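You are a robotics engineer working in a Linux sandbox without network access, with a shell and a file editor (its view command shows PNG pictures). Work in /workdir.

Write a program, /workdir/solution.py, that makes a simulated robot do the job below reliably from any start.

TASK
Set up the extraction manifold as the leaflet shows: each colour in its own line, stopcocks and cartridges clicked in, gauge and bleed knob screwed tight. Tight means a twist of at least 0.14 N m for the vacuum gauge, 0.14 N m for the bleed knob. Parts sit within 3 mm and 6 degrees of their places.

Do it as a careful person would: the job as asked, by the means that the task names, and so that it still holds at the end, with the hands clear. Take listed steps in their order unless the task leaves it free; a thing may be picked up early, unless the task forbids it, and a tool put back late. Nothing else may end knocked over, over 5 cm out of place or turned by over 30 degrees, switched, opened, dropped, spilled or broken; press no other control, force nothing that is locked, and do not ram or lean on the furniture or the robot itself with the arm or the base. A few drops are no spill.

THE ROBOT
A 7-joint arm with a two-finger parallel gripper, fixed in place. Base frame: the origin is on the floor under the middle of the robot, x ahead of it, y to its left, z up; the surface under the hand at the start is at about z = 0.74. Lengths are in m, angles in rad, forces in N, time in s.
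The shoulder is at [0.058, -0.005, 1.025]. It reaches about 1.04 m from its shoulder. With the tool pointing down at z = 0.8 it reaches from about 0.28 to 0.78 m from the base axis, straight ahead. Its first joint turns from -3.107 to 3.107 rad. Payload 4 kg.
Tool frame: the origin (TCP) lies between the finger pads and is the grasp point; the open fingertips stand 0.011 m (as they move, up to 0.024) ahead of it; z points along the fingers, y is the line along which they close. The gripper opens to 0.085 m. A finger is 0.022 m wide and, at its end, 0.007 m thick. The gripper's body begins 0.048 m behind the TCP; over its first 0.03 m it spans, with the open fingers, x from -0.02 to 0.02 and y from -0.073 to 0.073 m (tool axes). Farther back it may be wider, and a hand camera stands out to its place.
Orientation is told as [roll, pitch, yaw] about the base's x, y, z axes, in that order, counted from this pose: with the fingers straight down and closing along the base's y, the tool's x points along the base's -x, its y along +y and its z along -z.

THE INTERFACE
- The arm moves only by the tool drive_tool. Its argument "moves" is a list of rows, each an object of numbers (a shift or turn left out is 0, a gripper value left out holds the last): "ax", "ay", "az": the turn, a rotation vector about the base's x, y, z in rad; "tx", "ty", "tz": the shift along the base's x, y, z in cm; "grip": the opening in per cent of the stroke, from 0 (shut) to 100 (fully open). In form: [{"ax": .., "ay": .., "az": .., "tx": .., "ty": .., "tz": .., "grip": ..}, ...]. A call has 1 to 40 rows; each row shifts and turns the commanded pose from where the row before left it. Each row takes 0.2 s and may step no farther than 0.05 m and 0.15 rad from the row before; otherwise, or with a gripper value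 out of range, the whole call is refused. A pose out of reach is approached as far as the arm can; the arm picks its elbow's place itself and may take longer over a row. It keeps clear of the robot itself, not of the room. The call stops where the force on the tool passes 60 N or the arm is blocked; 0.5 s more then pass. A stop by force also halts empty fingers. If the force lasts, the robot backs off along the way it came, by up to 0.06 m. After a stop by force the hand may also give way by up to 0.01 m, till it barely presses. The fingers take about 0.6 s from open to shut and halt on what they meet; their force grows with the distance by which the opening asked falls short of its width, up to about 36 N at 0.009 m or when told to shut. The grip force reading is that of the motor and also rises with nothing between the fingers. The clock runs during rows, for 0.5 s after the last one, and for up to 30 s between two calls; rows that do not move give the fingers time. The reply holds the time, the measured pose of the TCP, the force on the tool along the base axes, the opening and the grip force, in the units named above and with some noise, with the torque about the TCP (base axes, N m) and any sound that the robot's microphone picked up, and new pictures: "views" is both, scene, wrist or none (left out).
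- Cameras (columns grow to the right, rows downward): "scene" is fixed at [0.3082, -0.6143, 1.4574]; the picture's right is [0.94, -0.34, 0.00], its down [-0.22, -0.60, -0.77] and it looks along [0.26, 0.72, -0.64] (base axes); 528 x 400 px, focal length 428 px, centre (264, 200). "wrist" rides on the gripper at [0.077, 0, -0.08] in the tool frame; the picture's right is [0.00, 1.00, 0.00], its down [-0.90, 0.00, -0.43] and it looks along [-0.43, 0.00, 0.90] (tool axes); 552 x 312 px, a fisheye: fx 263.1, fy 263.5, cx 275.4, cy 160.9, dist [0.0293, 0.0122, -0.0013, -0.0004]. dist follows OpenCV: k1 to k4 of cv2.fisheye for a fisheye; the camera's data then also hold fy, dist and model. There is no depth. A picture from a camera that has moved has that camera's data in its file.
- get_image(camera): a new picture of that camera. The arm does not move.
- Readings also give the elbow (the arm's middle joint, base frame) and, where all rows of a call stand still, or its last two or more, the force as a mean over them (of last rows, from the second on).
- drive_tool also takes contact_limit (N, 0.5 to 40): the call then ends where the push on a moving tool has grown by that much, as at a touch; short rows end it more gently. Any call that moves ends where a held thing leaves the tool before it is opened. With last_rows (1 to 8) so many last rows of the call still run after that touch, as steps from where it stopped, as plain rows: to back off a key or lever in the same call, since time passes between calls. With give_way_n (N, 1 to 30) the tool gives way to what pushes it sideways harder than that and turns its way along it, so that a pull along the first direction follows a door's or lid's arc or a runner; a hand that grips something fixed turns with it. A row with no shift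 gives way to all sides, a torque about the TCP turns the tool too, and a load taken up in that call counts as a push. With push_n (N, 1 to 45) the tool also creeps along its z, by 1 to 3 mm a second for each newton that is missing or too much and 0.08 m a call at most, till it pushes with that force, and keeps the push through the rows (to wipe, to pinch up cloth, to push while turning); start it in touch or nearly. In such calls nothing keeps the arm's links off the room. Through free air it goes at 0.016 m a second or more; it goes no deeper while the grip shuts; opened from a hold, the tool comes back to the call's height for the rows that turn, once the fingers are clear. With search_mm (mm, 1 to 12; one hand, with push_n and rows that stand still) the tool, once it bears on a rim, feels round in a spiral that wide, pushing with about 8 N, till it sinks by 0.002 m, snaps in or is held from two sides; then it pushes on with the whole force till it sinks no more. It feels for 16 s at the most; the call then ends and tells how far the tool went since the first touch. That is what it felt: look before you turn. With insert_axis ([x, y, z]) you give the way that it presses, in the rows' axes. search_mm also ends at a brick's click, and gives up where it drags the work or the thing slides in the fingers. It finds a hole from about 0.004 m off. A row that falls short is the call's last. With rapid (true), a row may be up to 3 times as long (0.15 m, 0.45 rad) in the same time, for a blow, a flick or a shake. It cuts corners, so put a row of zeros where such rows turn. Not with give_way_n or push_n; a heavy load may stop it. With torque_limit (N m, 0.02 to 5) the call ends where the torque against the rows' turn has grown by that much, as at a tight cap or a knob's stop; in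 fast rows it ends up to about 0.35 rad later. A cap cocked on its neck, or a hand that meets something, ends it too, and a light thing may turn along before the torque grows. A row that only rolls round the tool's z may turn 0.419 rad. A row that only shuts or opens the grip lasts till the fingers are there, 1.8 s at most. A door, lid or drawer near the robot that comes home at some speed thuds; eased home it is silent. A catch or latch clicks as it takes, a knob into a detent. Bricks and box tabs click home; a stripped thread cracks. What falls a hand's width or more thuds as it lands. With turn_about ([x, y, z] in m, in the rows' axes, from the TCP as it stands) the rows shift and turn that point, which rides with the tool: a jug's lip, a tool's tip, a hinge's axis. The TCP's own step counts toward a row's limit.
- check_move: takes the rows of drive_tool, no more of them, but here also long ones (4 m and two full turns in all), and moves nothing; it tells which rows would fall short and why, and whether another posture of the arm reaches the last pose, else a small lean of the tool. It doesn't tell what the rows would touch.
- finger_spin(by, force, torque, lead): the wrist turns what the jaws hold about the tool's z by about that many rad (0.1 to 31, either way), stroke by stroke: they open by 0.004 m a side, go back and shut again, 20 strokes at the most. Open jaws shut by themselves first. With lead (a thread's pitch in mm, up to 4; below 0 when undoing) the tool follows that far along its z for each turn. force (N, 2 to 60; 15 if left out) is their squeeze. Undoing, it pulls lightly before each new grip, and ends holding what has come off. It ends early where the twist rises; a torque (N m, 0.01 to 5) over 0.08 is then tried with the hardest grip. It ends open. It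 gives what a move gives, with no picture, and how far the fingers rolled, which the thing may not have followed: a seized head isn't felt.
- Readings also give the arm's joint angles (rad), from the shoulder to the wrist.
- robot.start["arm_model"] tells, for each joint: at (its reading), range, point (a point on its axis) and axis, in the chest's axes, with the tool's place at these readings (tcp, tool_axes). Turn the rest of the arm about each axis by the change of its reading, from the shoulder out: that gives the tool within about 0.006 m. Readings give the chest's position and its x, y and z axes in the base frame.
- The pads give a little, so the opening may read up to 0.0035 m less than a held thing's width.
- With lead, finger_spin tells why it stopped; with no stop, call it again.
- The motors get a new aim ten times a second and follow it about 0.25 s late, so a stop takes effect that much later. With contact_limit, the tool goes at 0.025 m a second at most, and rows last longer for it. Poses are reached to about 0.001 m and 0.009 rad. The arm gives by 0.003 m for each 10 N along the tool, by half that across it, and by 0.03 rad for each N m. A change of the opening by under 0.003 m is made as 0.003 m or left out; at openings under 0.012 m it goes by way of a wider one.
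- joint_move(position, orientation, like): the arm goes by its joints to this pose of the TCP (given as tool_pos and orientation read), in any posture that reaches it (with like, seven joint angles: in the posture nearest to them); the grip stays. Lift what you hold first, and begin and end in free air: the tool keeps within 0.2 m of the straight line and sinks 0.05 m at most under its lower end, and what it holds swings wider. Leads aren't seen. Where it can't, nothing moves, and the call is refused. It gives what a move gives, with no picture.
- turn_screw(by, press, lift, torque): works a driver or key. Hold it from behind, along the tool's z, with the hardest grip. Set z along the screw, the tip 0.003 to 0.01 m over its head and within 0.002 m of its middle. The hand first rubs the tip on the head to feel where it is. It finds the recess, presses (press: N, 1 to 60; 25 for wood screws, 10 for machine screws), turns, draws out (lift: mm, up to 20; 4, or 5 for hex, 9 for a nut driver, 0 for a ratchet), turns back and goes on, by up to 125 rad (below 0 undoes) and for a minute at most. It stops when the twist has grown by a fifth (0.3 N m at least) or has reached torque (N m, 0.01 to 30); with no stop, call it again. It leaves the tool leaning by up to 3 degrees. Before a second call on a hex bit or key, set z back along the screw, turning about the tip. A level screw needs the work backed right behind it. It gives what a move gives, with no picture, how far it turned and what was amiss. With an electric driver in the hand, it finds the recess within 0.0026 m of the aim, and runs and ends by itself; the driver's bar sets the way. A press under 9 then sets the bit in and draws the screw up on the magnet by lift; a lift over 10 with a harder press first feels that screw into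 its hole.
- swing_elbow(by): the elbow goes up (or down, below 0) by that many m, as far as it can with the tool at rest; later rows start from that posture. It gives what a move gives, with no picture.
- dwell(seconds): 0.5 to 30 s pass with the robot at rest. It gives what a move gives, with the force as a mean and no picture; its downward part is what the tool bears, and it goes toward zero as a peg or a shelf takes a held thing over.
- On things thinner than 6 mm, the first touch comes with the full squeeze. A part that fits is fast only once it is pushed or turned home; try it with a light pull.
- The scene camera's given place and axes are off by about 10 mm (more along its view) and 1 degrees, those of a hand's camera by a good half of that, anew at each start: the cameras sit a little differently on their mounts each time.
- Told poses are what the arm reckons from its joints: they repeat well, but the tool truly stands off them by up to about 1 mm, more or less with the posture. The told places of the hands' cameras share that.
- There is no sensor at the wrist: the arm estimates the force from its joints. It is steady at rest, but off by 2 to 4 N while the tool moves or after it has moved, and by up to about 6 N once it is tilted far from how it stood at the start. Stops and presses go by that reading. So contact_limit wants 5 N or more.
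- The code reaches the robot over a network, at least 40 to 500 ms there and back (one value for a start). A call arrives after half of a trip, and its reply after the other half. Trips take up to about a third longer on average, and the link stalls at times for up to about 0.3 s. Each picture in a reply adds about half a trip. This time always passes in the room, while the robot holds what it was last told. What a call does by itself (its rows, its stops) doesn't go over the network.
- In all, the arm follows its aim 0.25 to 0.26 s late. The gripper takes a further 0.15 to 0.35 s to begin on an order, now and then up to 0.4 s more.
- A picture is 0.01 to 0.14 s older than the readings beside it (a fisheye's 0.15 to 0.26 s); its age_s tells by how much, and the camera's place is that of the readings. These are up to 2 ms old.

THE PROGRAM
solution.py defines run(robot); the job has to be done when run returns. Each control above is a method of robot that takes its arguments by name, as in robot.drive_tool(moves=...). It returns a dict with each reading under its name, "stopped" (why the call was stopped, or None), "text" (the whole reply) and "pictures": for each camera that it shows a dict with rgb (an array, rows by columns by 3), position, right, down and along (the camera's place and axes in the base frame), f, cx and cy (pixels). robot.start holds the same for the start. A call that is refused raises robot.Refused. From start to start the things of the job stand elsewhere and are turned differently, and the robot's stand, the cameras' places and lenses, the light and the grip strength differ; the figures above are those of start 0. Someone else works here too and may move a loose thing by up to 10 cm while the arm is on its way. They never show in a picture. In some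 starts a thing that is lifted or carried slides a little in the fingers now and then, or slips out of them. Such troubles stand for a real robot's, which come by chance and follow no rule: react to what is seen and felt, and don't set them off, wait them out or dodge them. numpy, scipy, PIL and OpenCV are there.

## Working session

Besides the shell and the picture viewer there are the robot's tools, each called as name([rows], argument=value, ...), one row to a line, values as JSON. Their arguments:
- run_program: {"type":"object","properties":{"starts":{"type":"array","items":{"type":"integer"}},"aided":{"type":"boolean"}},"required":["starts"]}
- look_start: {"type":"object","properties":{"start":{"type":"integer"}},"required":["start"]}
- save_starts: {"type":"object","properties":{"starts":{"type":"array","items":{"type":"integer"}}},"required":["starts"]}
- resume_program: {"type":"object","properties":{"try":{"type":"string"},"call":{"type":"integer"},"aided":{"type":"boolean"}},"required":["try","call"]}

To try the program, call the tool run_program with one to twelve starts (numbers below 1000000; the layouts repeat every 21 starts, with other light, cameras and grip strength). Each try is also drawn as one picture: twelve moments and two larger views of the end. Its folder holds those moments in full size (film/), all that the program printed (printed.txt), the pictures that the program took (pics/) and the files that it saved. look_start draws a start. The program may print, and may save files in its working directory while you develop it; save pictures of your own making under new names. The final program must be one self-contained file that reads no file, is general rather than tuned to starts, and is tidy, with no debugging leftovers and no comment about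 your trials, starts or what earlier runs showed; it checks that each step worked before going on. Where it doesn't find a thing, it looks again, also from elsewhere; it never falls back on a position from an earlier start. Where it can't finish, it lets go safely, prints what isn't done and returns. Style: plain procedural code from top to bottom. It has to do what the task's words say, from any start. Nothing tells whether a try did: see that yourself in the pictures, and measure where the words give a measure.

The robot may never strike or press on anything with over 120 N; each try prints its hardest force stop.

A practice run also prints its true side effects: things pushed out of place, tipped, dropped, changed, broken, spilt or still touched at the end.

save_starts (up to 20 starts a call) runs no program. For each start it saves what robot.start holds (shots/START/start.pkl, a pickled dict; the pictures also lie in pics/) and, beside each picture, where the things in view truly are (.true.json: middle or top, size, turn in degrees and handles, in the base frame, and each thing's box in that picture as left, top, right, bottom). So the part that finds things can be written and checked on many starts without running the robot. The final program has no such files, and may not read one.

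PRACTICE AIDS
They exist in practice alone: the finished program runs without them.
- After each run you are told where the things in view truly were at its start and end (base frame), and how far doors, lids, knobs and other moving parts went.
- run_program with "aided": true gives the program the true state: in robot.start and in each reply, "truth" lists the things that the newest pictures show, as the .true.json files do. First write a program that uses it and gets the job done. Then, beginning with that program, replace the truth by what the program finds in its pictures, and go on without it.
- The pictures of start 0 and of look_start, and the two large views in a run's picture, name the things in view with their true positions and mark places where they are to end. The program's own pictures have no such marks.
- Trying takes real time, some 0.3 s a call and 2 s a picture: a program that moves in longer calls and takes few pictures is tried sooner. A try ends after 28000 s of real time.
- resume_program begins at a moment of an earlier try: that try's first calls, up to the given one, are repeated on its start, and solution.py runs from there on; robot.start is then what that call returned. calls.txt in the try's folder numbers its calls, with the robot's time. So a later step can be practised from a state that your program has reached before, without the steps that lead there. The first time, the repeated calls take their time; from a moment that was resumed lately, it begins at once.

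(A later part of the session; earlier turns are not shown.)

run_program(starts=[22,16,13,21,27,39,26,28,30,31,36,40], aided=true)

```text
start 22: the program ran to its end; ended at 2121 s after 862 calls; force stops 0; side effects: none; picture: runs/036_start22/film.png
truly, at the start (base frame, m): glass vacuum chamber middle [0.625, 0.134, 0.794], turned 93.0 degrees; tube carrier middle [0.423, 0.336, 0.783], turned 97.0 degrees; chamber lid middle [0.414, 0.141, 0.76], turned 16.0 degrees; collection tube middle [0.671, 0.412, 0.784], turned -79.0 degrees; sample cup middle [0.43, -0.087, 0.764], turned 36.0 degrees; collection tube middle [0.653, 0.502, 0.784], turned -79.0 degrees; sample cup middle [0.516, -0.172, 0.764], turned 167.0 degrees; collection tube middle [0.68, 0.367, 0.784], turned -79.0 degrees; sample cup middle [0.638, -0.277, 0.764], turned -160.0 degrees; collection tube middle [0.662, 0.457, 0.784], turned -79.0 degrees; sample cup middle [0.598, -0.373, 0.764], turned 24.0 degrees; stopcock middle [0.659, -0.029, 0.746], turned 47.0 degrees; sorbent cartridge middle [0.633, 0.358, 0.779], turned -79.0 degrees; stopcock middle [0.534, -0.096, 0.746], turned 26.0 degrees; sorbent cartridge middle [0.624, 0.403, 0.779], turned -79.0 degrees; stopcock middle [0.439, -0.002, 0.746], turned -59.0 degrees
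truly, at the end (base frame, m): glass vacuum chamber middle [0.622, 0.149, 0.794], turned 92.0 degrees; tube carrier middle [0.632, 0.119, 0.794], turned 92.0 degrees; chamber lid middle [0.632, 0.119, 0.861], turned 92.0 degrees; sample cup middle [0.629, 0.192, 0.969], turned 118.0 degrees; sample cup middle [0.635, 0.087, 0.969], turned 110.0 degrees; sample cup middle [0.636, 0.048, 0.969], turned -112.0 degrees; sample cup middle [0.631, 0.151, 0.969], turned 43.0 degrees; stopcock middle [0.638, 0.047, 0.879], turned 92.0 degrees; sorbent cartridge middle [0.636, 0.047, 0.924], turned -135.0 degrees; stopcock middle [0.637, 0.087, 0.879], turned 92.0 degrees; sorbent cartridge middle [0.634, 0.087, 0.924], turned -77.0 degrees; stopcock middle [0.634, 0.151, 0.879], turned 93.0 degrees; sorbent cartridge middle [0.631, 0.151, 0.924], turned -130.0 degrees; stopcock middle [0.632, 0.191, 0.879], turned 92.0 degrees; sorbent cartridge middle [0.629, 0.191, 0.924], turned -43.0 degrees; vacuum gauge middle [0.594, 0.277, 0.836], turned -47.0 degrees
The manifold is set up.

start 16: the program ran to its end; ended at 1893 s after 743 calls; force stops 0; side effects: none; picture: runs/036_start16/film.png
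truly, at the start (base frame, m): glass vacuum chamber middle [0.59, 0.061, 0.794], turned -92.0 degrees; tube carrier middle [0.387, 0.322, 0.783], turned 157.0 degrees; chamber lid middle [0.391, 0.027, 0.76], turned 175.0 degrees; collection tube middle [0.661, 0.339, 0.784], turned -62.0 degrees; sample cup middle [0.394, -0.351, 0.764], turned 58.0 degrees; collection tube middle [0.617, 0.42, 0.784], turned -62.0 degrees; sample cup middle [0.58, -0.131, 0.764], turned 16.0 degrees; collection tube middle [0.683, 0.299, 0.784], turned -62.0 degrees; sample cup middle [0.318, -0.133, 0.764], turned 72.0 degrees; collection tube middle [0.639, 0.38, 0.784], turned -62.0 degrees; sample cup middle [0.661, -0.427, 0.764], turned 143.0 degrees; stopcock middle [0.467, -0.341, 0.746], turned 158.0 degrees; sorbent cartridge middle [0.641, 0.276, 0.779], turned -62.0 degrees; stopcock middle [0.462, -0.192, 0.746], turned 77.0 degrees; sorbent cartridge middle [0.619, 0.316, 0.779], turned -62.0 degrees; stopcock middle [0.438, -0.272, 0.746], turned 85.0 degrees
truly, at the end (base frame, m): glass vacuum chamber middle [0.59, 0.061, 0.794], turned -92.0 degrees; tube carrier middle [0.582, 0.092, 0.794], turned -92.0 degrees; chamber lid middle [0.582, 0.092, 0.861], turned -92.0 degrees; sample cup middle [0.579, 0.02, 0.969], turned -170.0 degrees; sample cup middle [0.581, 0.06, 0.969], turned 119.0 degrees; sample cup middle [0.583, 0.124, 0.969], turned 176.0 degrees; sample cup middle [0.585, 0.165, 0.969], turned 170.0 degrees; stopcock middle [0.581, 0.164, 0.879], turned -93.0 degrees; sorbent cartridge middle [0.585, 0.164, 0.924], turned -123.0 degrees; stopcock middle [0.58, 0.124, 0.879], turned -93.0 degrees; sorbent cartridge middle [0.583, 0.124,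 0.924], turned 27.0 degrees; stopcock middle [0.577, 0.06, 0.879], turned -92.0 degrees; sorbent cartridge middle [0.581, 0.06, 0.924], turned -33.0 degrees; stopcock middle [0.576, 0.02, 0.879], turned -92.0 degrees; sorbent cartridge middle [0.579, 0.02, 0.924], turned -33.0 degrees; vacuum gauge middle [0.609, -0.068, 0.836], turned -20.0 degrees
The manifold is set up.

start 13: the program ran to its end; ended at 1509 s after 476 calls; force stops 0; side effects: none; picture: runs/036_start13/film.png
truly, at the start (base frame, m): glass vacuum chamber middle [0.589, 0.128, 0.794], turned -90.0 degrees; tube carrier middle [0.432, 0.437, 0.783], turned 145.0 degrees; chamber lid middle [0.447, 0.206, 0.76], turned -94.0 degrees; collection tube middle [0.642, 0.389, 0.784], turned -109.0 degrees; sample cup middle [0.441, -0.068, 0.764], turned 150.0 degrees; collection tube middle [0.671, 0.477, 0.784], turned -109.0 degrees; sample cup middle [0.684, -0.007, 0.764], turned -76.0 degrees; collection tube middle [0.627, 0.346, 0.784], turned -109.0 degrees; sample cup middle [0.56, -0.303, 0.764], turned -55.0 degrees; collection tube middle [0.656, 0.433, 0.784], turned -109.0 degrees; sample cup middle [0.499, -0.136, 0.764], turned 171.0 degrees; stopcock middle [0.707, -0.124, 0.746], turned 88.0 degrees; sorbent cartridge middle [0.581, 0.361, 0.779], turned -109.0 degrees; stopcock middle [0.694, 0.061, 0.746], turned 34.0 degrees; sorbent cartridge middle [0.596, 0.405, 0.779], turned -109.0 degrees; stopcock middle [0.484, 0.023, 0.746], turned 5.0 degrees
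truly, at the end (base frame, m): glass vacuum chamber middle [0.573, 0.128, 0.794], turned -90.0 degrees; tube carrier middle [0.563, 0.159, 0.794], turned -89.0 degrees; chamber lid middle [0.563, 0.16, 0.861], turned -89.0 degrees; sample cup middle [0.441, -0.068, 0.764], turned 150.0 degrees; sample cup middle [0.704, 0.215, 0.764], turned -28.0 degrees; sample cup middle [0.56, -0.303, 0.764], turned -55.0 degrees; sample cup middle [0.499, -0.136, 0.764], turned 171.0 degrees; stopcock middle [0.559, 0.232, 0.879], turned -89.0 degrees; sorbent cartridge middle [0.581, 0.361, 0.779], turned -109.0 degrees; stopcock middle [0.621, 0.06, 0.746], turned 42.0 degrees; sorbent cartridge middle [0.596, 0.405, 0.779], turned -109.0 degrees; stopcock middle [0.484, 0.023, 0.746], turned 5.0 degrees; sorbent cartridge middle [0.625, 0.492, 0.779], turned -109.0 degrees; stopcock middle [0.541, -0.048, 0.746], turned -47.0 degrees; sorbent cartridge middle [0.611, 0.448, 0.779], turned -109.0 degrees; vacuum gauge middle [0.597, 0.0, 0.836], turned 120.0 degrees
Stopped at: stopcock of the yellow line: there is no room to take hold of it. Not done: stopcock of the yellow

start 21: the program ran to its end; ended at 2332 s after 902 calls; force stops 0; side effects: none; picture: runs/036_start21/film.png
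truly, at the start (base frame, m): glass vacuum chamber middle [0.71, 0.253, 0.794], turned -5.0 degrees; tube carrier middle [0.412, 0.443, 0.783], turned 34.0 degrees; chamber lid middle [0.4, 0.221, 0.76], turned -104.0 degrees; collection tube middle [0.609, 0.431, 0.784], turned -91.0 degrees; sample cup middle [0.482, -0.249, 0.764], turned -78.0 degrees; collection tube middle [0.611, 0.523, 0.784], turned -91.0 degrees; sample cup middle [0.357, -0.059, 0.764], turned -176.0 degrees; collection tube middle [0.608, 0.385, 0.784], turned -91.0 degrees; sample cup middle [0.507, 0.013, 0.764], turned 62.0 degrees; collection tube middle [0.61, 0.477, 0.784], turned -91.0 degrees; sample cup middle [0.597, -0.285, 0.764], turned 108.0 degrees; stopcock middle [0.662, -0.04, 0.746], turned -13.0 degrees; sorbent cartridge middle [0.56, 0.386, 0.779], turned -91.0 degrees; stopcock middle [0.599, 0.015, 0.746], turned 122.0 degrees; sorbent cartridge middle [0.561, 0.432, 0.779], turned -91.0 degrees; stopcock middle [0.615, -0.225, 0.746], turned -94.0 degrees
truly, at the end (base frame, m): glass vacuum chamber middle [0.571, 0.181, 0.794], turned 55.0 degrees; tube carrier middle [0.56, 0.149, 0.794], turned 56.0 degrees; chamber lid middle [0.56, 0.149, 0.861], turned 56.0 degrees; collection tube middle [0.52, 0.088, 0.797], turned -94.0 degrees; sample cup middle [0.543, 0.123, 0.969], turned 66.0 degrees; sample cup middle [0.602, 0.209, 0.969], turned -105.0 degrees; sample cup middle [0.58, 0.176, 0.969], turned -152.0 degrees; sample cup middle [0.52, 0.09, 0.969], turned 58.0 degrees; stopcock middle [0.523, 0.088, 0.879], turned 56.0 degrees; sorbent cartridge middle [0.52, 0.09, 0.924], turned -127.0 degrees; stopcock middle [0.545, 0.121, 0.879], turned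 56.0 degrees; stopcock middle [0.581, 0.174, 0.879], turned 56.0 degrees; sorbent cartridge middle [0.579, 0.176, 0.924], turned -136.0 degrees; stopcock middle [0.604, 0.207, 0.879], turned 56.0 degrees; sorbent cartridge middle [0.601, 0.209, 0.924], turned -112.0 degrees; vacuum gauge middle [0.625, 0.3, 0.836], turned -145.0 degrees
The manifold is set up.

start 27: the program ran to its end; ended at 2316 s after 884 calls; force stops 0; side effects: none; picture: runs/036_start27/film.png
truly, at the start (base frame, m): glass vacuum chamber middle [0.727, 0.208, 0.794], turned -10.0 degrees; tube carrier middle [0.393, 0.429, 0.783], turned 15.0 degrees; chamber lid middle [0.497, 0.212, 0.76], turned -89.0 degrees; collection tube middle [0.655, 0.408, 0.784], turned -113.0 degrees; sample cup middle [0.505, -0.063, 0.764], turned -179.0 degrees; collection tube middle [0.691, 0.493, 0.784], turned -113.0 degrees; sample cup middle [0.464, -0.131, 0.764], turned 134.0 degrees; collection tube middle [0.637, 0.366, 0.784], turned -113.0 degrees; sample cup middle [0.439, -0.272, 0.764], turned -144.0 degrees; collection tube middle [0.673, 0.45, 0.784], turned -113.0 degrees; sample cup middle [0.64, -0.322, 0.764], turned 133.0 degrees; stopcock middle [0.358, 0.12, 0.746], turned -125.0 degrees; sorbent cartridge middle [0.593, 0.385, 0.779], turned -113.0 degrees; stopcock middle [0.596, -0.312, 0.746], turned -28.0 degrees; sorbent cartridge middle [0.611, 0.427, 0.779], turned -113.0 degrees; stopcock middle [0.652, 0.029, 0.746], turned 139.0 degrees
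truly, at the end (base frame, m): glass vacuum chamber middle [0.572, 0.204, 0.794], turned -11.0 degrees; tube carrier middle [0.538, 0.201, 0.794], turned -11.0 degrees; chamber lid middle [0.539, 0.202, 0.861], turned -11.0 degrees; collection tube middle [0.468, 0.215, 0.797], turned -161.0 degrees; sample cup middle [0.611, 0.188, 0.969], turned -176.0 degrees; collection tube middle [0.506, 0.207, 0.797], turned -161.0 degrees; sample cup middle [0.509, 0.208, 0.969], turned 138.0 degrees; collection tube middle [0.569, 0.194, 0.797], turned -161.0 degrees; sample cup middle [0.571, 0.196, 0.969], turned -95.0 degrees; collection tube middle [0.609, 0.187, 0.797], turned -131.0 degrees; sample cup middle [0.469, 0.218, 0.969], turned -70.0 degrees; stopcock middle [0.468, 0.213, 0.879], turned -11.0 degrees; sorbent cartridge middle [0.469, 0.217, 0.924], turned -118.0 degrees; stopcock middle [0.507, 0.205, 0.879], turned -12.0 degrees; sorbent cartridge middle [0.508, 0.208, 0.924], turned -146.0 degrees; stopcock middle [0.57, 0.192, 0.879], turned -12.0 degrees
The manifold is set up.

start 39: the program ran to its end; ended at 2310 s after 854 calls; force stops 0; side effects: none; picture: runs/036_start39/film.png
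truly, at the start (base frame, m): glass vacuum chamber middle [0.764, 0.146, 0.794], turned -85.0 degrees; tube carrier middle [0.399, 0.196, 0.783], turned -169.0 degrees; chamber lid middle [0.478, -0.008, 0.76], turned -100.0 degrees; collection tube middle [0.633, 0.173, 0.784], turned -90.0 degrees; sample cup middle [0.357, -0.361, 0.764], turned -40.0 degrees; collection tube middle [0.633, 0.265, 0.784], turned -90.0 degrees; sample cup middle [0.484, -0.402, 0.764], turned -5.0 degrees; collection tube middle [0.634, 0.127, 0.784], turned -90.0 degrees; sample cup middle [0.631, -0.236, 0.764], turned -173.0 degrees; collection tube middle [0.633, 0.219, 0.784], turned -90.0 degrees; sample cup middle [0.494, -0.19, 0.764], turned -9.0 degrees; stopcock middle [0.649, -0.555, 0.746], turned 78.0 degrees; sorbent cartridge middle [0.586, 0.127, 0.779], turned -90.0 degrees; stopcock middle [0.48, -0.46, 0.746], turned 16.0 degrees; sorbent cartridge middle [0.585, 0.173, 0.779], turned -90.0 degrees; stopcock middle [0.664, -0.469, 0.746], turned -12.0 degrees
truly, at the end (base frame, m): glass vacuum chamber middle [0.647, -0.045, 0.794], turned -117.0 degrees; tube carrier middle [0.652, -0.014, 0.794], turned -117.0 degrees; chamber lid middle [0.653, -0.012, 0.861], turned -117.0 degrees; sample cup middle [0.621, -0.076, 0.969], turned 53.0 degrees; sample cup middle [0.638, -0.041, 0.969], turned 44.0 degrees; sample cup middle [0.686, 0.052, 0.969], turned -110.0 degrees; collection tube middle [0.619, -0.078, 0.797], turned -42.0 degrees; sample cup middle [0.668, 0.017, 0.969], turned 159.0 degrees; stopcock middle [0.683, 0.053, 0.879], turned -116.0 degrees; sorbent cartridge middle [0.686, 0.052, 0.924], turned -12.0 degrees; stopcock middle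 [0.665, 0.018, 0.879], turned -117.0 degrees; sorbent cartridge middle [0.668, 0.016, 0.924], turned -117.0 degrees; stopcock middle [0.635, -0.039, 0.879], turned -116.0 degrees; sorbent cartridge middle [0.639, -0.041, 0.924], turned -12.0 degrees; stopcock middle [0.617, -0.075, 0.879], turned -117.0 degrees; sorbent cartridge middle [0.621, -0.076, 0.924], turned -88.0 degrees
The manifold is set up.

start 26: the program ran to its end; ended at 4524 s after 1726 calls; force stops 0; side effects: none; picture: runs/036_start26/film.png
truly, at the start (base frame, m): glass vacuum chamber middle [0.609, 0.083, 0.794], turned 85.0 degrees; tube carrier middle [0.426, 0.342, 0.783], turned 135.0 degrees; chamber lid middle [0.35, 0.096, 0.76], turned -103.0 degrees; collection tube middle [0.694, 0.357, 0.784], turned -77.0 degrees; sample cup middle [0.487, -0.114, 0.764], turned -179.0 degrees; collection tube middle [0.674, 0.447, 0.784], turned -77.0 degrees; sample cup middle [0.646, -0.375, 0.764], turned 21.0 degrees; collection tube middle [0.704, 0.312, 0.784], turned -77.0 degrees; sample cup middle [0.687, -0.248, 0.754], turned -65.0 degrees; collection tube middle [0.684, 0.402, 0.784], turned -77.0 degrees; sample cup middle [0.488, -0.274, 0.764], turned 106.0 degrees; stopcock middle [0.461, -0.189, 0.746], turned -66.0 degrees; sorbent cartridge middle [0.657, 0.302, 0.779], turned -77.0 degrees; stopcock middle [0.421, -0.084, 0.75], turned 85.0 degrees; sorbent cartridge middle [0.647, 0.347, 0.779], turned -77.0 degrees; stopcock middle [0.379, -0.076, 0.75], turned 124.0 degrees
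truly, at the end (base frame, m): glass vacuum chamber middle [0.609, 0.083, 0.794], turned 85.0 degrees; tube carrier middle [0.614, 0.05, 0.794], turned 85.0 degrees; chamber lid middle [0.614, 0.052, 0.861], turned 85.0 degrees; sample cup middle [0.612, 0.021, 0.969], turned -94.0 degrees; sample cup middle [0.607, -0.019, 0.969], turned 75.0 degrees; sample cup middle [0.581, 0.211, 0.865], turned 26.0 degrees; sample cup middle [0.617, 0.084, 0.969], turned 146.0 degrees; stopcock middle [0.612, -0.02, 0.879], turned 85.0 degrees; sorbent cartridge middle [0.608, -0.019, 0.924], turned -141.0 degrees; stopcock middle [0.615, 0.02, 0.879], turned 85.0 degrees; sorbent cartridge middle [0.612, 0.02, 0.924], turned -81.0 degrees; stopcock middle [0.621, 0.084, 0.879], turned 85.0 degrees; sorbent cartridge middle [0.617, 0.084, 0.924], turned -81.0 degrees; stopcock middle [0.624, 0.124, 0.879], turned 85.0 degrees; sorbent cartridge middle [0.621, 0.124, 0.924], turned -34.0 degrees; vacuum gauge middle [0.598, 0.213, 0.836], turned -50.0 degrees
Stopped at: cup of the blue line: the cup of the blue line can't be found. Not done: cup of the blue line.

start 28: the program ran to its end; ended at 2060 s after 803 calls; force stops 0; side effects: none; picture: runs/036_start28/film.png
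truly, at the start (base frame, m): glass vacuum chamber middle [0.597, 0.188, 0.794], turned 82.0 degrees; tube carrier middle [0.399, 0.443, 0.783], turned 7.0 degrees; chamber lid middle [0.45, 0.21, 0.76], turned -90.0 degrees; collection tube middle [0.607, 0.437, 0.784], turned -116.0 degrees; sample cup middle [0.326, -0.047, 0.764], turned 17.0 degrees; collection tube middle [0.648, 0.52, 0.784], turned -116.0 degrees; sample cup middle [0.486, -0.18, 0.764], turned -123.0 degrees; collection tube middle [0.587, 0.396, 0.784], turned -116.0 degrees; sample cup middle [0.514, -0.054, 0.764], turned 66.0 degrees; collection tube middle [0.628, 0.478, 0.784], turned -116.0 degrees; sample cup middle [0.675, -0.081, 0.764], turned 108.0 degrees; stopcock middle [0.549, -0.006, 0.746], turned -133.0 degrees; sorbent cartridge middle [0.544, 0.417, 0.779], turned -116.0 degrees; stopcock middle [0.471, -0.103, 0.746], turned 47.0 degrees; sorbent cartridge middle [0.564, 0.458, 0.779], turned -116.0 degrees; stopcock middle [0.396, 0.052, 0.746], turned 27.0 degrees
truly, at the end (base frame, m): glass vacuum chamber middle [0.608, 0.171, 0.794], turned 89.0 degrees; tube carrier middle [0.618, 0.138, 0.794], turned 89.0 degrees; chamber lid middle [0.616, 0.14, 0.861], turned 89.0 degrees; sample cup middle [0.618, 0.213, 0.969], turned 121.0 degrees; sample cup middle [0.618, 0.172, 0.969], turned -79.0 degrees; sample cup middle [0.616, 0.108, 0.969], turned 156.0 degrees; sample cup middle [0.615, 0.067, 0.969], turned 166.0 degrees; stopcock middle [0.619, 0.068, 0.879], turned 89.0 degrees; sorbent cartridge middle [0.615, 0.068, 0.924], turned -151.0 degrees; stopcock middle [0.619, 0.108, 0.879], turned 89.0 degrees; sorbent cartridge middle [0.616, 0.108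, 0.924], turned -91.0 degrees; stopcock middle [0.621, 0.172, 0.879], turned 90.0 degrees; sorbent cartridge middle [0.617, 0.172, 0.924], turned -150.0 degrees; stopcock middle [0.621, 0.212, 0.879], turned 89.0 degrees; sorbent cartridge middle [0.618, 0.212, 0.924], turned -91.0 degrees; vacuum gauge middle [0.586, 0.299, 0.836], turned -120.0 degrees
The manifold is set up.

start 30: the program ran to its end; ended at 371 s after 115 calls; force stops 0; side effects: none; picture: runs/036_start30/film.png
truly, at the start (base frame, m): glass vacuum chamber middle [0.6, 0.111, 0.794], turned -86.0 degrees; tube carrier middle [0.461, 0.4, 0.783], turned 119.0 degrees; chamber lid middle [0.363, 0.16, 0.76], turned 83.0 degrees; collection tube middle [0.7, 0.367, 0.784], turned -74.0 degrees; sample cup middle [0.472, 0.211, 0.764], turned -10.0 degrees; collection tube middle [0.675, 0.456, 0.784], turned -74.0 degrees; sample cup middle [0.466, 0.029, 0.764], turned 34.0 degrees; collection tube middle [0.712, 0.323, 0.784], turned -74.0 degrees; sample cup middle [0.654, -0.189, 0.764], turned -175.0 degrees; collection tube middle [0.687, 0.412, 0.784], turned -74.0 degrees; sample cup middle [0.415, -0.15, 0.764], turned -173.0 degrees; stopcock middle [0.416, -0.067, 0.746], turned 155.0 degrees; sorbent cartridge middle [0.666, 0.31, 0.779], turned -74.0 degrees; stopcock middle [0.486, -0.052, 0.746], turned 76.0 degrees; sorbent cartridge middle [0.654, 0.354, 0.779], turned -74.0 degrees; stopcock middle [0.656, -0.259, 0.746], turned 91.0 degrees
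truly, at the end (base frame, m): glass vacuum chamber middle [0.6, 0.111, 0.794], turned -86.0 degrees; tube carrier middle [0.461, 0.4, 0.783], turned 119.0 degrees; chamber lid middle [0.363, 0.16, 0.76], turned 83.0 degrees; collection tube middle [0.7, 0.367, 0.784], turned -74.0 degrees; sample cup middle [0.472, 0.211, 0.764], turned -10.0 degrees; collection tube middle [0.675, 0.456, 0.784], turned -74.0 degrees; sample cup middle [0.466, 0.029, 0.764], turned 34.0 degrees; collection tube middle [0.712, 0.323, 0.784], turned -74.0 degrees; sample cup middle [0.654, -0.189, 0.764], turned -175.0 degrees; collection tube middle [0.687, 0.412, 0.784], turned -74.0 degrees; sample cup middle [0.415, -0.15, 0.764], turned -173.0 degrees; stopcock middle [0.416, -0.067, 0.746], turned 155.0 degrees; sorbent cartridge middle [0.666, 0.31, 0.779], turned -74.0 degrees; stopcock middle [0.486, -0.052, 0.746], turned 76.0 degrees; sorbent cartridge middle [0.654, 0.354, 0.779], turned -74.0 degrees; sorbent cartridge middle [0.629, 0.443, 0.779], turned -74.0 degrees
Stopped at: the lid can't be found. Not done: carrier, tube of the red line, tube of the yellow line, tube of

start 31: the program ran to its end; ended at 4219 s after 1597 calls; force stops 0; side effects: none; picture: runs/036_start31/film.png
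truly, at the start (base frame, m): glass vacuum chamber middle [0.578, 0.138, 0.794], turned -91.0 degrees; tube carrier middle [0.463, 0.468, 0.783], turned 60.0 degrees; chamber lid middle [0.449, 0.225, 0.76], turned -91.0 degrees; collection tube middle [0.674, 0.409, 0.784], turned -88.0 degrees; sample cup middle [0.475, -0.239, 0.764], turned 13.0 degrees; collection tube middle [0.671, 0.501, 0.784], turned -88.0 degrees; sample cup middle [0.617, -0.011, 0.754], turned -180.0 degrees; collection tube middle [0.675, 0.363, 0.784], turned -88.0 degrees; sample cup middle [0.471, -0.173, 0.764], turned -90.0 degrees; collection tube middle [0.672, 0.455, 0.784], turned -88.0 degrees; sample cup middle [0.504, -0.087, 0.764], turned 128.0 degrees; stopcock middle [0.341, 0.078, 0.746], turned -148.0 degrees; sorbent cartridge middle [0.627, 0.362, 0.779], turned -88.0 degrees; stopcock middle [0.495, -0.315, 0.746], turned -149.0 degrees; sorbent cartridge middle [0.626, 0.408, 0.779], turned -88.0 degrees; stopcock middle [0.672, 0.063, 0.746], turned 101.0 degrees
truly, at the end (base frame, m): glass vacuum chamber middle [0.555, 0.135, 0.794], turned -98.0 degrees; tube carrier middle [0.549, 0.167, 0.794], turned -98.0 degrees; chamber lid middle [0.551, 0.167, 0.861], turned -98.0 degrees; collection tube middle [0.559, 0.238, 0.797], turned -67.0 degrees; sample cup middle [0.561, 0.239, 0.969], turned 65.0 degrees; sample cup middle [0.542, 0.1, 0.956], turned -79.0 degrees; sample cup middle [0.556, 0.2, 0.969], turned 22.0 degrees; sample cup middle [0.546, 0.136, 0.969], turned 150.0 degrees; stopcock middle [0.558, 0.239, 0.879], turned -98.0 degrees; sorbent cartridge middle [0.561, 0.239, 0.924], turned -127.0 degrees; stopcock middle [0.552, 0.199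, 0.879], turned -98.0 degrees; sorbent cartridge middle [0.556, 0.199, 0.924], turned -86.0 degrees; stopcock middle [0.543, 0.136, 0.879], turned -99.0 degrees; sorbent cartridge middle [0.547, 0.136, 0.924], turned -144.0 degrees; stopcock middle [0.537, 0.097, 0.879], turned -99.0 degrees; sorbent cartridge middle [0.541, 0.097, 0.924], turned -72.0 degrees
Stopped at: cup of the blue line: the fingers missed it. Not done: cup of the blue line.

start 36: the program ran to its end; ended at 2240 s after 857 calls; force stops 0; side effects: none; picture: runs/036_start36/film.png
truly, at the start (base frame, m): glass vacuum chamber middle [0.589, 0.078, 0.794], turned -90.0 degrees; tube carrier middle [0.492, 0.371, 0.783], turned 89.0 degrees; chamber lid middle [0.418, 0.088, 0.76], turned -96.0 degrees; collection tube middle [0.683, 0.35, 0.784], turned -70.0 degrees; sample cup middle [0.669, -0.197, 0.764], turned -26.0 degrees; collection tube middle [0.652, 0.436, 0.784], turned -70.0 degrees; sample cup middle [0.345, -0.077, 0.764], turned 59.0 degrees; collection tube middle [0.699, 0.306, 0.784], turned -70.0 degrees; sample cup middle [0.414, -0.194, 0.764], turned 8.0 degrees; collection tube middle [0.668, 0.393, 0.784], turned -70.0 degrees; sample cup middle [0.594, -0.33, 0.754], turned 3.0 degrees; stopcock middle [0.679, 0.109, 0.746], turned -165.0 degrees; sorbent cartridge middle [0.654, 0.29, 0.779], turned -70.0 degrees; stopcock middle [0.505, -0.271, 0.746], turned 9.0 degrees; sorbent cartridge middle [0.638, 0.333, 0.779], turned -70.0 degrees; stopcock middle [0.501, -0.304, 0.746], turned 54.0 degrees
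truly, at the end (base frame, m): glass vacuum chamber middle [0.589, 0.078, 0.794], turned -90.0 degrees; tube carrier middle [0.581, 0.108, 0.794], turned -90.0 degrees; chamber lid middle [0.581, 0.109, 0.861], turned -90.0 degrees; sample cup middle [0.582, 0.182, 0.969], turned 49.0 degrees; sample cup middle [0.582, 0.141, 0.969], turned 149.0 degrees; sample cup middle [0.582, 0.078, 0.969], turned 52.0 degrees; collection tube middle [0.581, 0.036, 0.797], turned -15.0 degrees; sample cup middle [0.581, 0.037, 0.969], turned -137.0 degrees; stopcock middle [0.578, 0.181, 0.879], turned -90.0 degrees; sorbent cartridge middle [0.582, 0.182, 0.924], turned -120.0 degrees; stopcock middle [0.578, 0.141, 0.879], turned -90.0 degrees; sorbent cartridge middle [0.581, 0.141, 0.924], turned -76.0 degrees; stopcock middle [0.578, 0.077, 0.879], turned -89.0 degrees; sorbent cartridge middle [0.582, 0.078, 0.924], turned -135.0 degrees; stopcock middle [0.578, 0.037, 0.879], turned -90.0 degrees; sorbent cartridge middle [0.581, 0.037, 0.924], turned -32.0 degrees
The manifold is set up.

start 40: the program ran to its end; ended at 1952 s after 779 calls; force stops 0; side effects: none; picture: runs/036_start40/film.png
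truly, at the start (base frame, m): glass vacuum chamber middle [0.619, 0.036, 0.794], turned -91.0 degrees; tube carrier middle [0.784, 0.293, 0.783], turned 101.0 degrees; chamber lid middle [0.385, 0.065, 0.76], turned 176.0 degrees; collection tube middle [0.578, 0.312, 0.784], turned -71.0 degrees; sample cup middle [0.669, -0.194, 0.77], turned 48.0 degrees; collection tube middle [0.548, 0.399, 0.784], turned -71.0 degrees; sample cup middle [0.327, -0.327, 0.764], turned -94.0 degrees; collection tube middle [0.593, 0.269, 0.784], turned -71.0 degrees; sample cup middle [0.514, -0.235, 0.764], turned 121.0 degrees; collection tube middle [0.563, 0.356, 0.784], turned -71.0 degrees; sample cup middle [0.494, -0.293, 0.764], turned 51.0 degrees; stopcock middle [0.346, -0.062, 0.746], turned 152.0 degrees; sorbent cartridge middle [0.548, 0.253, 0.779], turned -71.0 degrees; stopcock middle [0.453, -0.215, 0.746], turned 114.0 degrees; sorbent cartridge middle [0.533, 0.296, 0.779], turned -71.0 degrees; stopcock middle [0.491, -0.056, 0.746], turned 61.0 degrees
truly, at the end (base frame, m): glass vacuum chamber middle [0.619, 0.036, 0.794], turned -91.0 degrees; tube carrier middle [0.612, 0.066, 0.794], turned -91.0 degrees; chamber lid middle [0.61, 0.068, 0.861], turned -91.0 degrees; sample cup middle [0.611, 0.036, 0.969], turned 3.0 degrees; sample cup middle [0.61, -0.003, 0.969], turned 27.0 degrees; sample cup middle [0.612, 0.141, 0.969], turned -165.0 degrees; sample cup middle [0.611, 0.101, 0.969], turned 170.0 degrees; stopcock middle [0.608, 0.141, 0.879], turned -91.0 degrees; sorbent cartridge middle [0.611, 0.141, 0.924], turned -135.0 degrees; stopcock middle [0.607, 0.101, 0.879], turned -91.0 degrees; sorbent cartridge middle [0.611, 0.101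, 0.924], turned -76.0 degrees; stopcock middle [0.607, 0.037, 0.879], turned -91.0 degrees; sorbent cartridge middle [0.61, 0.037, 0.924], turned -29.0 degrees; stopcock middle [0.606, -0.003, 0.879], turned -91.0 degrees; sorbent cartridge middle [0.61, -0.004, 0.924], turned -167.0 degrees; vacuum gauge middle [0.641, -0.093, 0.836], turned 114.0 degrees
The manifold is set up.
```

```bash
cd /workdir; grep -E "TROUBLE|SHORT|thud|make room|CRASH|ROUTE|\] slide|make way|SIDEWAYS|WAY OUT" runs/036_*/log.txt | sed -E 's/runs.036_start//; s/.log.txt:\[([0-9]+) [0-9]+s cpu[0-9]+\] +/ \1 /' | cut -c1-110; python3 lg.py 036_start30 0 200 | cut -c1-140
```

```text
13 56 slide 2 [0.58 0.16] -1.571 [0.56 0.16] -1.571 [ 0.02 -0.04  0.11]
13 392 TROUBLE ('stopcock', 1) it slipped out of the fingers
13 410 TROUBLE ('stopcock', 1) there is no room to take hold of it
13 412 make room ('cup', 1)
13 436 TROUBLE ('stopcock', 1) there is no room to take hold of it
13 442 TROUBLE ('stopcock', 1) there is no room to take hold of it
13 448 TROUBLE ('stopcock', 1) there is no room to take hold of it
13 454 TROUBLE ('stopcock', 1) there is no room to take hold of it
13 460 TROUBLE ('stopcock', 1) there is no room to take hold of it
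13 466 TROUBLE ('stopcock', 1) there is no room to take hold of it
13 472 TROUBLE ('stopcock', 1) there is no room to take hold of it
21 56 slide 10 [0.68 0.25] -0.089 [0.56 0.15] 0.991 [ 0.02 -0.04  0.11]
21 547 TROUBLE ('stopcock', 3) it slipped out of the fingers
21 765 HEARD ['heard: thud']
21 765 TROUBLE ('cup', 1) it slipped out of the fingers
22 56 slide 2 [0.64 0.1 ] 1.635 [0.64 0.12] 1.635 [0.02 0.04 0.11]
22 261 HEARD ['heard: thud']
22 261 TROUBLE ('bleed knob',) it slipped out of the fingers
26 813 HEARD ['heard: thud']
26 822 TROUBLE ('cup', 3) it doesn't sit in its place
26 926 TROUBLE ('cup', 3) the cup of the blue line can't be found
26 1033 TROUBLE ('cup', 3) the cup of the blue line can't be found
26 1144 TROUBLE ('cup', 3) the cup of the blue line can't be found
26 1256 TROUBLE ('cup', 3) the cup of the blue line can't be found
26 1368 TROUBLE ('cup', 3) the cup of the blue line can't be found
26 1480 TROUBLE ('cup', 3) the cup of the blue line can't be found
26 1592 TROUBLE ('cup', 3) the cup of the blue line can't be found
26 1704 TROUBLE ('cup', 3) the cup of the blue line can't be found
27 56 make way ('lid',) 9 [0.53 0.21] -0.174
27 79 slide 9 [0.69 0.2 ] -0.173 [0.53 0.2 ] -0.173 [ 0.02 -0.04  0.11]
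27 111 TROUBLE ('carrier',) it slipped out of the fingers
27 765 SIDEWAYS 0.233 0.373
28 56 slide 2 [0.6  0.16] 1.435 [0.62 0.14] 1.555 [0.02 0.04 0.11]
28 450 HEARD ['heard: thud']
28 450 TROUBLE ('stopcock', 2) it slipped out of the fingers
31 66 make way ('cup', 3) 1 [0.57 0.17] -1.592
31 81 WAY OUT [ 0.02 -0.03  0.  ]
31 95 make way ('lid',) 1 [0.57 0.17] -1.591
31 128 slide 2 [0.57 0.17] -1.591 [0.55 0.17] -1.711 [ 0.02 -0.04  0.11]
31 859 TROUBLE ('cup', 3) it doesn't sit in its place
31 965 TROUBLE ('cup', 3) the cup of the blue line can't be found
31 1072 TROUBLE ('cup', 3) the cup of the blue line can't be found
31 1172 TROUBLE ('cup', 3) the cup of the blue line can't be found
31 1271 TROUBLE ('cup', 3) the cup of the blue line can't be found
31 1411 TROUBLE ('cup', 3) there is no room to take hold of it
31 1530 TROUBLE ('cup', 3) the fingers missed it
31 1562 TROUBLE ('cup', 3) the fingers missed it
31 1592 TROUBLE ('cup', 3) the fingers missed it
39 119 slide 11 [0.75 0.18] -1.476 [ 0.65 -0.02] -2.076 [ 0.02 -0.04  0.11]
39 202 ROUTE margin -0.007
39 694 ROUTE margin -0.007
40 270 TROUBLE ('gauge',) the fingers missed it
16 REFUSED [0.36 0.12 1.03] [ 0.58 -0.18 -0.02  2.16  0.33  0.82 -0.79] [ 0.37 -0.11  1.03] [-0.56 -0.21  0.    2.18 -0.32  0.81  0.74]
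28 table 0.260 0.522
28 seek #0 lid 0.86  at 0.375 0.156 0.740 82 T:11.9,-3.5,0.5 -0.2deg
28 mount [ 0.07 -0.64 -5.02 -6.92 -3.83  3.98] 0.903
28 seek #1 lid 0.91 d -2.8,2.4,0.0 r 0.0,0.0,-0.2 at 0.372 0.159 0.740 82 T:9.1,-1.2,0.5 -0.4deg
28 seek #2 carrier 0.92  at 0.470 0.399 0.740 119 T:9.2,-1.1,0.0 0.3deg
28 seek #3 chamber 0.75  at 0.598 0.141 0.740 -86 T:10.0,-0.6,0.0 -0.1deg
28 seek #4 leaflet 0.81  at 0.712 -0.163 0.740 1
28 seek #5 apparatus 0.48  at 0.611 -0.478 0.740 0
28 seek #6 full rack 0.65  at 0.679 0.382 0.740 -74
28 seek #7 holder 0.92  at 0.599 -0.211 0.740 -90
32 confirm #8 lid 0.01 d 3.4,0.6,0.0 r 0.0,0.0,0.4 T:12.6,-0.6,0.5 0.1deg
38 seek #9 lid 0.65 d -2.2,-1.5,0.0 r 0.0,0.0,0.0 at 0.370 0.157 0.740 82 T:6.9,-2.7,0.5 -0.4deg
42 confirm #10 lid 0.02 d 5.0,1.9,0.0 r 0.0,0.0,-0.1 T:12.0,-0.8,0.5 -0.4deg
54 REFUSED [0.36 0.12 1.03] [ 0.59 -0.18 -0.01  2.16  0.34  0.82 -0.8 ] [ 0.37 -0.11  1.03] [-0.56 -0.21  0.    2.18 -0.32  0.81  0.74]
66 seek #11 lid 0.93 d 2.2,1.3,0.0 r 0.0,0.0,-0.0 at 0.372 0.159 0.740 82 T:9.1,-1.4,0.5 -0.4deg
70 confirm #12 lid 0.04 d 2.8,0.8,0.0 r 0.0,0.0,-0.0 T:11.9,-0.6,0.5 -0.4deg
70 seek #13 lid 0.94 d 0.0,-0.0,0.0 r 0.0,0.0,-0.0 at 0.372 0.159 0.740 82 T:9.1,-1.4,0.5 -0.4deg
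74 confirm #14 lid 0.01 d 3.2,0.8,0.0 r 0.0,0.0,0.3 T:12.3,-0.6,0.5 -0.1deg
74 seek #15 lid 0.93 d 0.0,0.0,0.0 r 0.0,0.0,-0.0 at 0.372 0.159 0.740 82 T:9.1,-1.4,0.5 -0.4deg
78 confirm #16 lid 0.03 d 3.4,1.8,0.0 r 0.0,0.0,0.2 T:12.5,0.4,0.5 -0.2deg
90 REFUSED [0.37 0.12 1.03] [ 0.58 -0.18 -0.02  2.16  0.34  0.82 -0.8 ] [ 0.37 -0.11  1.03] [-0.56 -0.21  0.    2.18 -0.32  0.81  0.74]
102 seek #17 lid 0.92 d 0.2,0.2,0.0 r 0.0,0.0,0.1 at 0.372 0.159 0.740 82 T:9.3,-1.2,0.5 -0.3deg
106 confirm #18 lid 0.03 d 3.2,0.7,0.0 r 0.0,0.0,0.3 T:12.4,-0.5,0.5 -0.0deg
106 seek #19 lid 0.91 d 0.0,-0.0,0.0 r 0.0,0.0,-0.0 at 0.372 0.159 0.740 82 T:9.3,-1.2,0.5 -0.3deg
110 confirm #20 lid 0.02 d 3.0,0.7,0.0 r 0.0,0.0,-0.1 T:12.3,-0.6,0.5 -0.4deg
110 SAID Stopped at: the lid can't be found. Not done: carrier, tube of the red line, tube of the yellow line, tube of the green line, tube 
112 END pics 55
```

```bash
cd /workdir && python3 lg.py 036_start13 376 412 | cut -c1-170; sed -n 386,394p runs/036_start13/calls.txt; echo; python3 lg.py 036_start26 790 845 | cut -c1-150; echo;  python3 lg.py 036_start31 835 870 | cut -c1-150
```

```text
376 HEARD ['heard: snap']
376 push [0.5647, 0.2328, 0.9107] [0.6, 0.1, 4.4] 0.011  stopped in row 18: the force on the tool changed by as much
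378 STEP stopcock1
383 confirm #116 stopcock1 0.78 d 0.5,0.3,-0.2 r -53.8,78.4,0.3 T:0.1,-0.2,0.5 0.0deg tilt90
383 confirm #117 stopcock1 0.80 d 0.0,-0.1,-0.0 r -0.0,-0.1,-0.3 T:0.1,-0.4,0.5 -0.3deg tilt90
383 grip ('stopcock', 1) (100, True)
386 recheck #118 stopcock1 0.73 d 0.3,0.1,-0.1 r 0.0,0.0,0.0 T:0.4,-0.4,0.3 -0.3deg tilt90
390 grasp stopcock1 gap 0.0357 force 19.900 off [-0.75 -0.42  0.03]
392 STOP stopped in row 3: the held thing left the tool; the commanded pose is now the measured one [0.2, 0.9, 1.2]
392 TROUBLE ('stopcock', 1) it slipped out of the fingers
399 confirm #119 stopcock1 0.00 d 0.0,-0.0,0.0 r -0.0,0.0,0.0 T:none
406 seek #120 stopcock1 0.75 d -68.8,3.0,2.9 r -36.2,64.1,9.5 at 0.613 0.076 0.750 -52 lying T:2.6,3.4,-2.4 -4.2deg tilt90
410 confirm #121 stopcock1 0.72 d -1.1,-1.7,-3.0 r -56.2,53.0,10.5 T:0.4,-0.4,-0.3 1.1deg tilt90
410 confirm #122 stopcock1 0.70 d 0.5,0.4,-0.0 r -1.8,1.8,-1.3 T:0.6,-0.2,-0.1 -0.1deg tilt90
410 TROUBLE ('stopcock', 1) there is no room to take hold of it
412 make room ('cup', 1)
386 1225.5 s drive_tool
387 1226.7 s drive_tool
388 1227.7 s drive_tool
389 1229.6 s drive_tool
390 1231.2 s drive_tool
391 1232.7 s drive_tool
392 1238.0 s drive_tool
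393 1239.1 s drive_tool
394 1240.6 s drive_tool

794 confirm #218 cup3 0.32 d 0.3,0.1,0.1 r 0.0,-0.4,1.1 T:16.0,1.4,0.2 tilt65
794 confirm #219 cup3 0.40 d 3.5,0.0,10.5 r 2.2,-25.9,-1.8 T:17.1,1.9,0.2 tilt65
794 grip ('cup', 3) (0, False)
799 recheck #220 cup3 0.30 d -0.7,-0.9,-0.1 r -0.0,0.0,-0.0 T:16.3,1.1,0.1 tilt65
803 grasp cup3 gap 0.0283 force 23.000 off [ 0.38  0.24 -0.03]
808 recheck #221 lid 0.76 d -0.2,-0.2,0.0 r -0.0,0.0,0.0 T:0.2,-0.1,0.5 -0.0deg
808 hold #222 cup3 0.21 d -0.9,-0.1,-6.2 r 0.5,0.3,-0.0 T:-0.7,-0.5,-23.2 tilt155
810 recheck #223 lid 0.74 d -0.0,-0.1,-0.1 r -0.0,0.0,-0.0 T:0.1,-0.3,0.4 -0.1deg
810 hold #224 cup3 0.29 d -1.0,1.0,0.0 r 2.3,1.5,-0.0 T:-0.4,-0.5,-16.7 tilt155
812 seat cup3 left -0.3 F [1.7, -0.6, 0.7] touch
813 HEARD ['heard: thud']
818 recheck #225 lid 0.88 d 0.4,0.4,-0.1 r 0.0,-0.0,0.0 T:0.5,0.1,0.4 -0.0deg
818 sits #226 cup3 0.05 d -1.8,-1.7,0.5 r 0.0,-0.0,0.0 T:none
820 recheck #227 lid 0.88 d -0.1,0.0,0.0 r 0.0,0.0,0.0 T:0.4,0.1,0.5 -0.0deg
820 sits #228 cup3 0.10 d -0.2,3.3,0.3 r -0.0,-0.0,0.0 T:none
822 recheck #229 lid 0.83 d -0.2,0.4,-0.0 r -0.0,0.0,-0.0 T:0.2,0.5,0.5 -0.0deg
822 sits #230 cup3 0.16 d -5.2,-0.3,0.3 r 0.1,-0.0,0.1 T:none
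822 TROUBLE ('cup', 3) it doesn't sit in its place
828 confirm #231 cup3 0.33 d 0.3,0.4,-37.4 r -96.7,-151.5,-0.0 T:none
835 seek #232 cup3 0.26 d 20.2,168.2,-156.6 r -12.8,111.4,106.1 at 0.641 0.292 0.788 78 lying T:none
840 confirm #233 cup3 0.20 d 6.4,-4.6,0.0 r -0.0,0.0,1.9 T:none

836 recheck #229 cup3 0.25 d -0.4,-0.5,-0.0 r 0.0,0.0,0.1 T:14.0,-7.8,-0.8 tilt90
840 grasp cup3 gap 0.0285 force 17.000 off [ 0.63 -0.76 -0.12]
845 recheck #230 lid 0.86 d 0.1,-0.0,0.1 r 0.0,-0.0,-0.0 T:0.5,-0.4,0.6 0.1deg
845 hold #231 cup3 0.26 d 0.2,0.9,0.4 r 1.8,-1.5,-0.0 T:0.2,-6.3,-14.7 tilt157
847 recheck #232 lid 0.87 d -0.2,0.2,0.2 r -0.0,-0.0,0.0 T:0.3,-0.2,0.7 0.2deg
847 hold #233 cup3 0.24 d -0.7,0.1,0.3 r 0.5,-0.3,-0.0 T:-0.3,-7.0,-15.0 tilt155
849 seat cup3 left 1.1 F [-0.2, -0.5, -1.2] touch
855 recheck #234 lid 0.87 d 0.2,-0.2,-0.0 r 0.0,-0.0,0.0 T:0.4,-0.4,0.5 0.2deg
855 sits #235 cup3 0.12 d 2.0,-0.7,-0.1 r 0.1,-0.0,0.0 T:0.6,-5.4,12.9 tilt178
857 recheck #236 lid 0.86 d 0.1,0.0,0.2 r 0.0,0.0,0.0 T:0.5,-0.4,0.7 0.2deg
857 sits #237 cup3 0.09 d -1.9,-0.6,0.5 r -0.0,0.1,-0.0 T:-3.1,-5.3,13.5 tilt178
859 recheck #238 lid 0.86 d -0.1,0.2,-0.1 r 0.0,0.0,-0.0 T:0.4,-0.2,0.4 0.2deg
859 sits #239 cup3 0.10 d -0.2,-1.3,0.6 r 0.1,0.2,-0.0 T:-1.5,-5.9,13.6 tilt178
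859 TROUBLE ('cup', 3) it doesn't sit in its place
865 confirm #240 cup3 0.43 d -1.3,-1.1,-38.8 r 134.6,-119.1,0.0 T:none
```

```bash
cd /workdir && python3 lg.py 036_start26 0 2000 "cup3" | head -4;  python3 lg.py 036_start31 0 840 "cup3"; python3 lg.py 036_start36 0 900 "cup.*tilt[69]"; python3 vf.py 036_start26 218 219:0 219:1 220 size=270 margin=25; cp v/m.png v/a.png; python3 vf.py 036_start31 227 228:0 228:1 229 size=270 margin=25; python3 -c "
import cv2,numpy as np
cv2.imwrite('v/m.png',np.vstack([cv2.imread('v/a.png'),cv2.imread('v/m.png')]))"
```

```text
44 seek #26 cup3 0.37  at 0.726 -0.243 0.754 -172 lying T:14.9,1.7,0.2 tilt65
52 confirm #27 cup3 0.33 d -0.6,-2.4,-10.3 r -2.3,25.2,-3.9 T:16.3,1.1,0.2 tilt65
52 confirm #28 cup3 0.39 d 2.6,1.6,10.0 r 1.7,-24.5,1.4 T:16.8,1.9,0.2 tilt65
762 STEP cup3
49 seek #26 cup3 0.35  at 0.617 0.032 0.754 -90 lying T:-0.6,19.2,0.2 tilt90
56 confirm #27 cup3 0.34 d 5.1,-54.2,-0.1 r -0.0,0.3,-170.6 T:0.8,12.8,0.2 tilt90
56 confirm #28 cup3 0.30 d -8.9,49.1,-10.1 r 6.9,-37.9,-173.3 T:-0.0,16.8,0.2 tilt90
72 confirm #33 cup3 0.36 d -1.7,-0.4,-0.0 r -0.1,-0.0,5.1 T:0.1,17.0,0.2 tilt90
72 confirm #34 cup3 0.35 d 5.4,3.1,10.2 r 24.9,4.1,-14.3 T:0.2,16.9,0.2 tilt90
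77 recheck #35 cup3 0.42 d -0.2,0.9,0.2 r -0.0,-0.0,0.0 T:0.1,17.8,0.4 tilt90
81 grasp cup3 gap 0.0280 force 16.800 off [ 0.4   0.03 -0.47]
824 STEP cup3
831 confirm #227 cup3 0.28 d -3.9,-0.2,-9.6 r 13.3,21.0,-8.8 T:13.9,-6.3,-0.8 tilt90
831 confirm #228 cup3 0.28 d 2.2,1.0,0.7 r -1.0,-1.4,6.9 T:14.4,-7.3,-0.8 tilt90
836 recheck #229 cup3 0.25 d -0.4,-0.5,-0.0 r 0.0,0.0,0.1 T:14.0,-7.8,-0.8 tilt90
840 grasp cup3 gap 0.0285 force 17.000 off [ 0.63 -0.76 -0.12]
46 seek #26 cup3 0.53  at 0.595 -0.308 0.744 -90 lying T:0.4,0.6,0.2 tilt65
800 confirm #223 cup3 0.50 d 1.1,-1.5,0.0 r 0.0,-0.0,-0.9 T:1.2,-0.9,0.2 tilt65
800 confirm #224 cup3 0.51 d 0.1,0.2,-0.3 r -0.9,0.0,-0.3 T:1.2,-0.5,0.2 tilt65
803 recheck #225 cup3 0.41 d 0.1,0.3,-0.0 r -0.0,0.0,-0.0 T:1.3,-0.2,0.2 tilt65
820 confirm #226 cup3 0.39 d -0.7,1.5,0.8 r -0.0,-0.7,-4.5 T:0.1,0.4,0.2 tilt65
820 confirm #227 cup3 0.43 d -1.1,-0.3,0.1 r -0.0,-0.4,-0.0 T:-1.0,0.2,0.2 tilt65
825 recheck #228 cup3 0.55 d 1.1,-0.1,-0.1 r 0.0,0.0,0.1 T:0.1,0.0,0.1 tilt65
```

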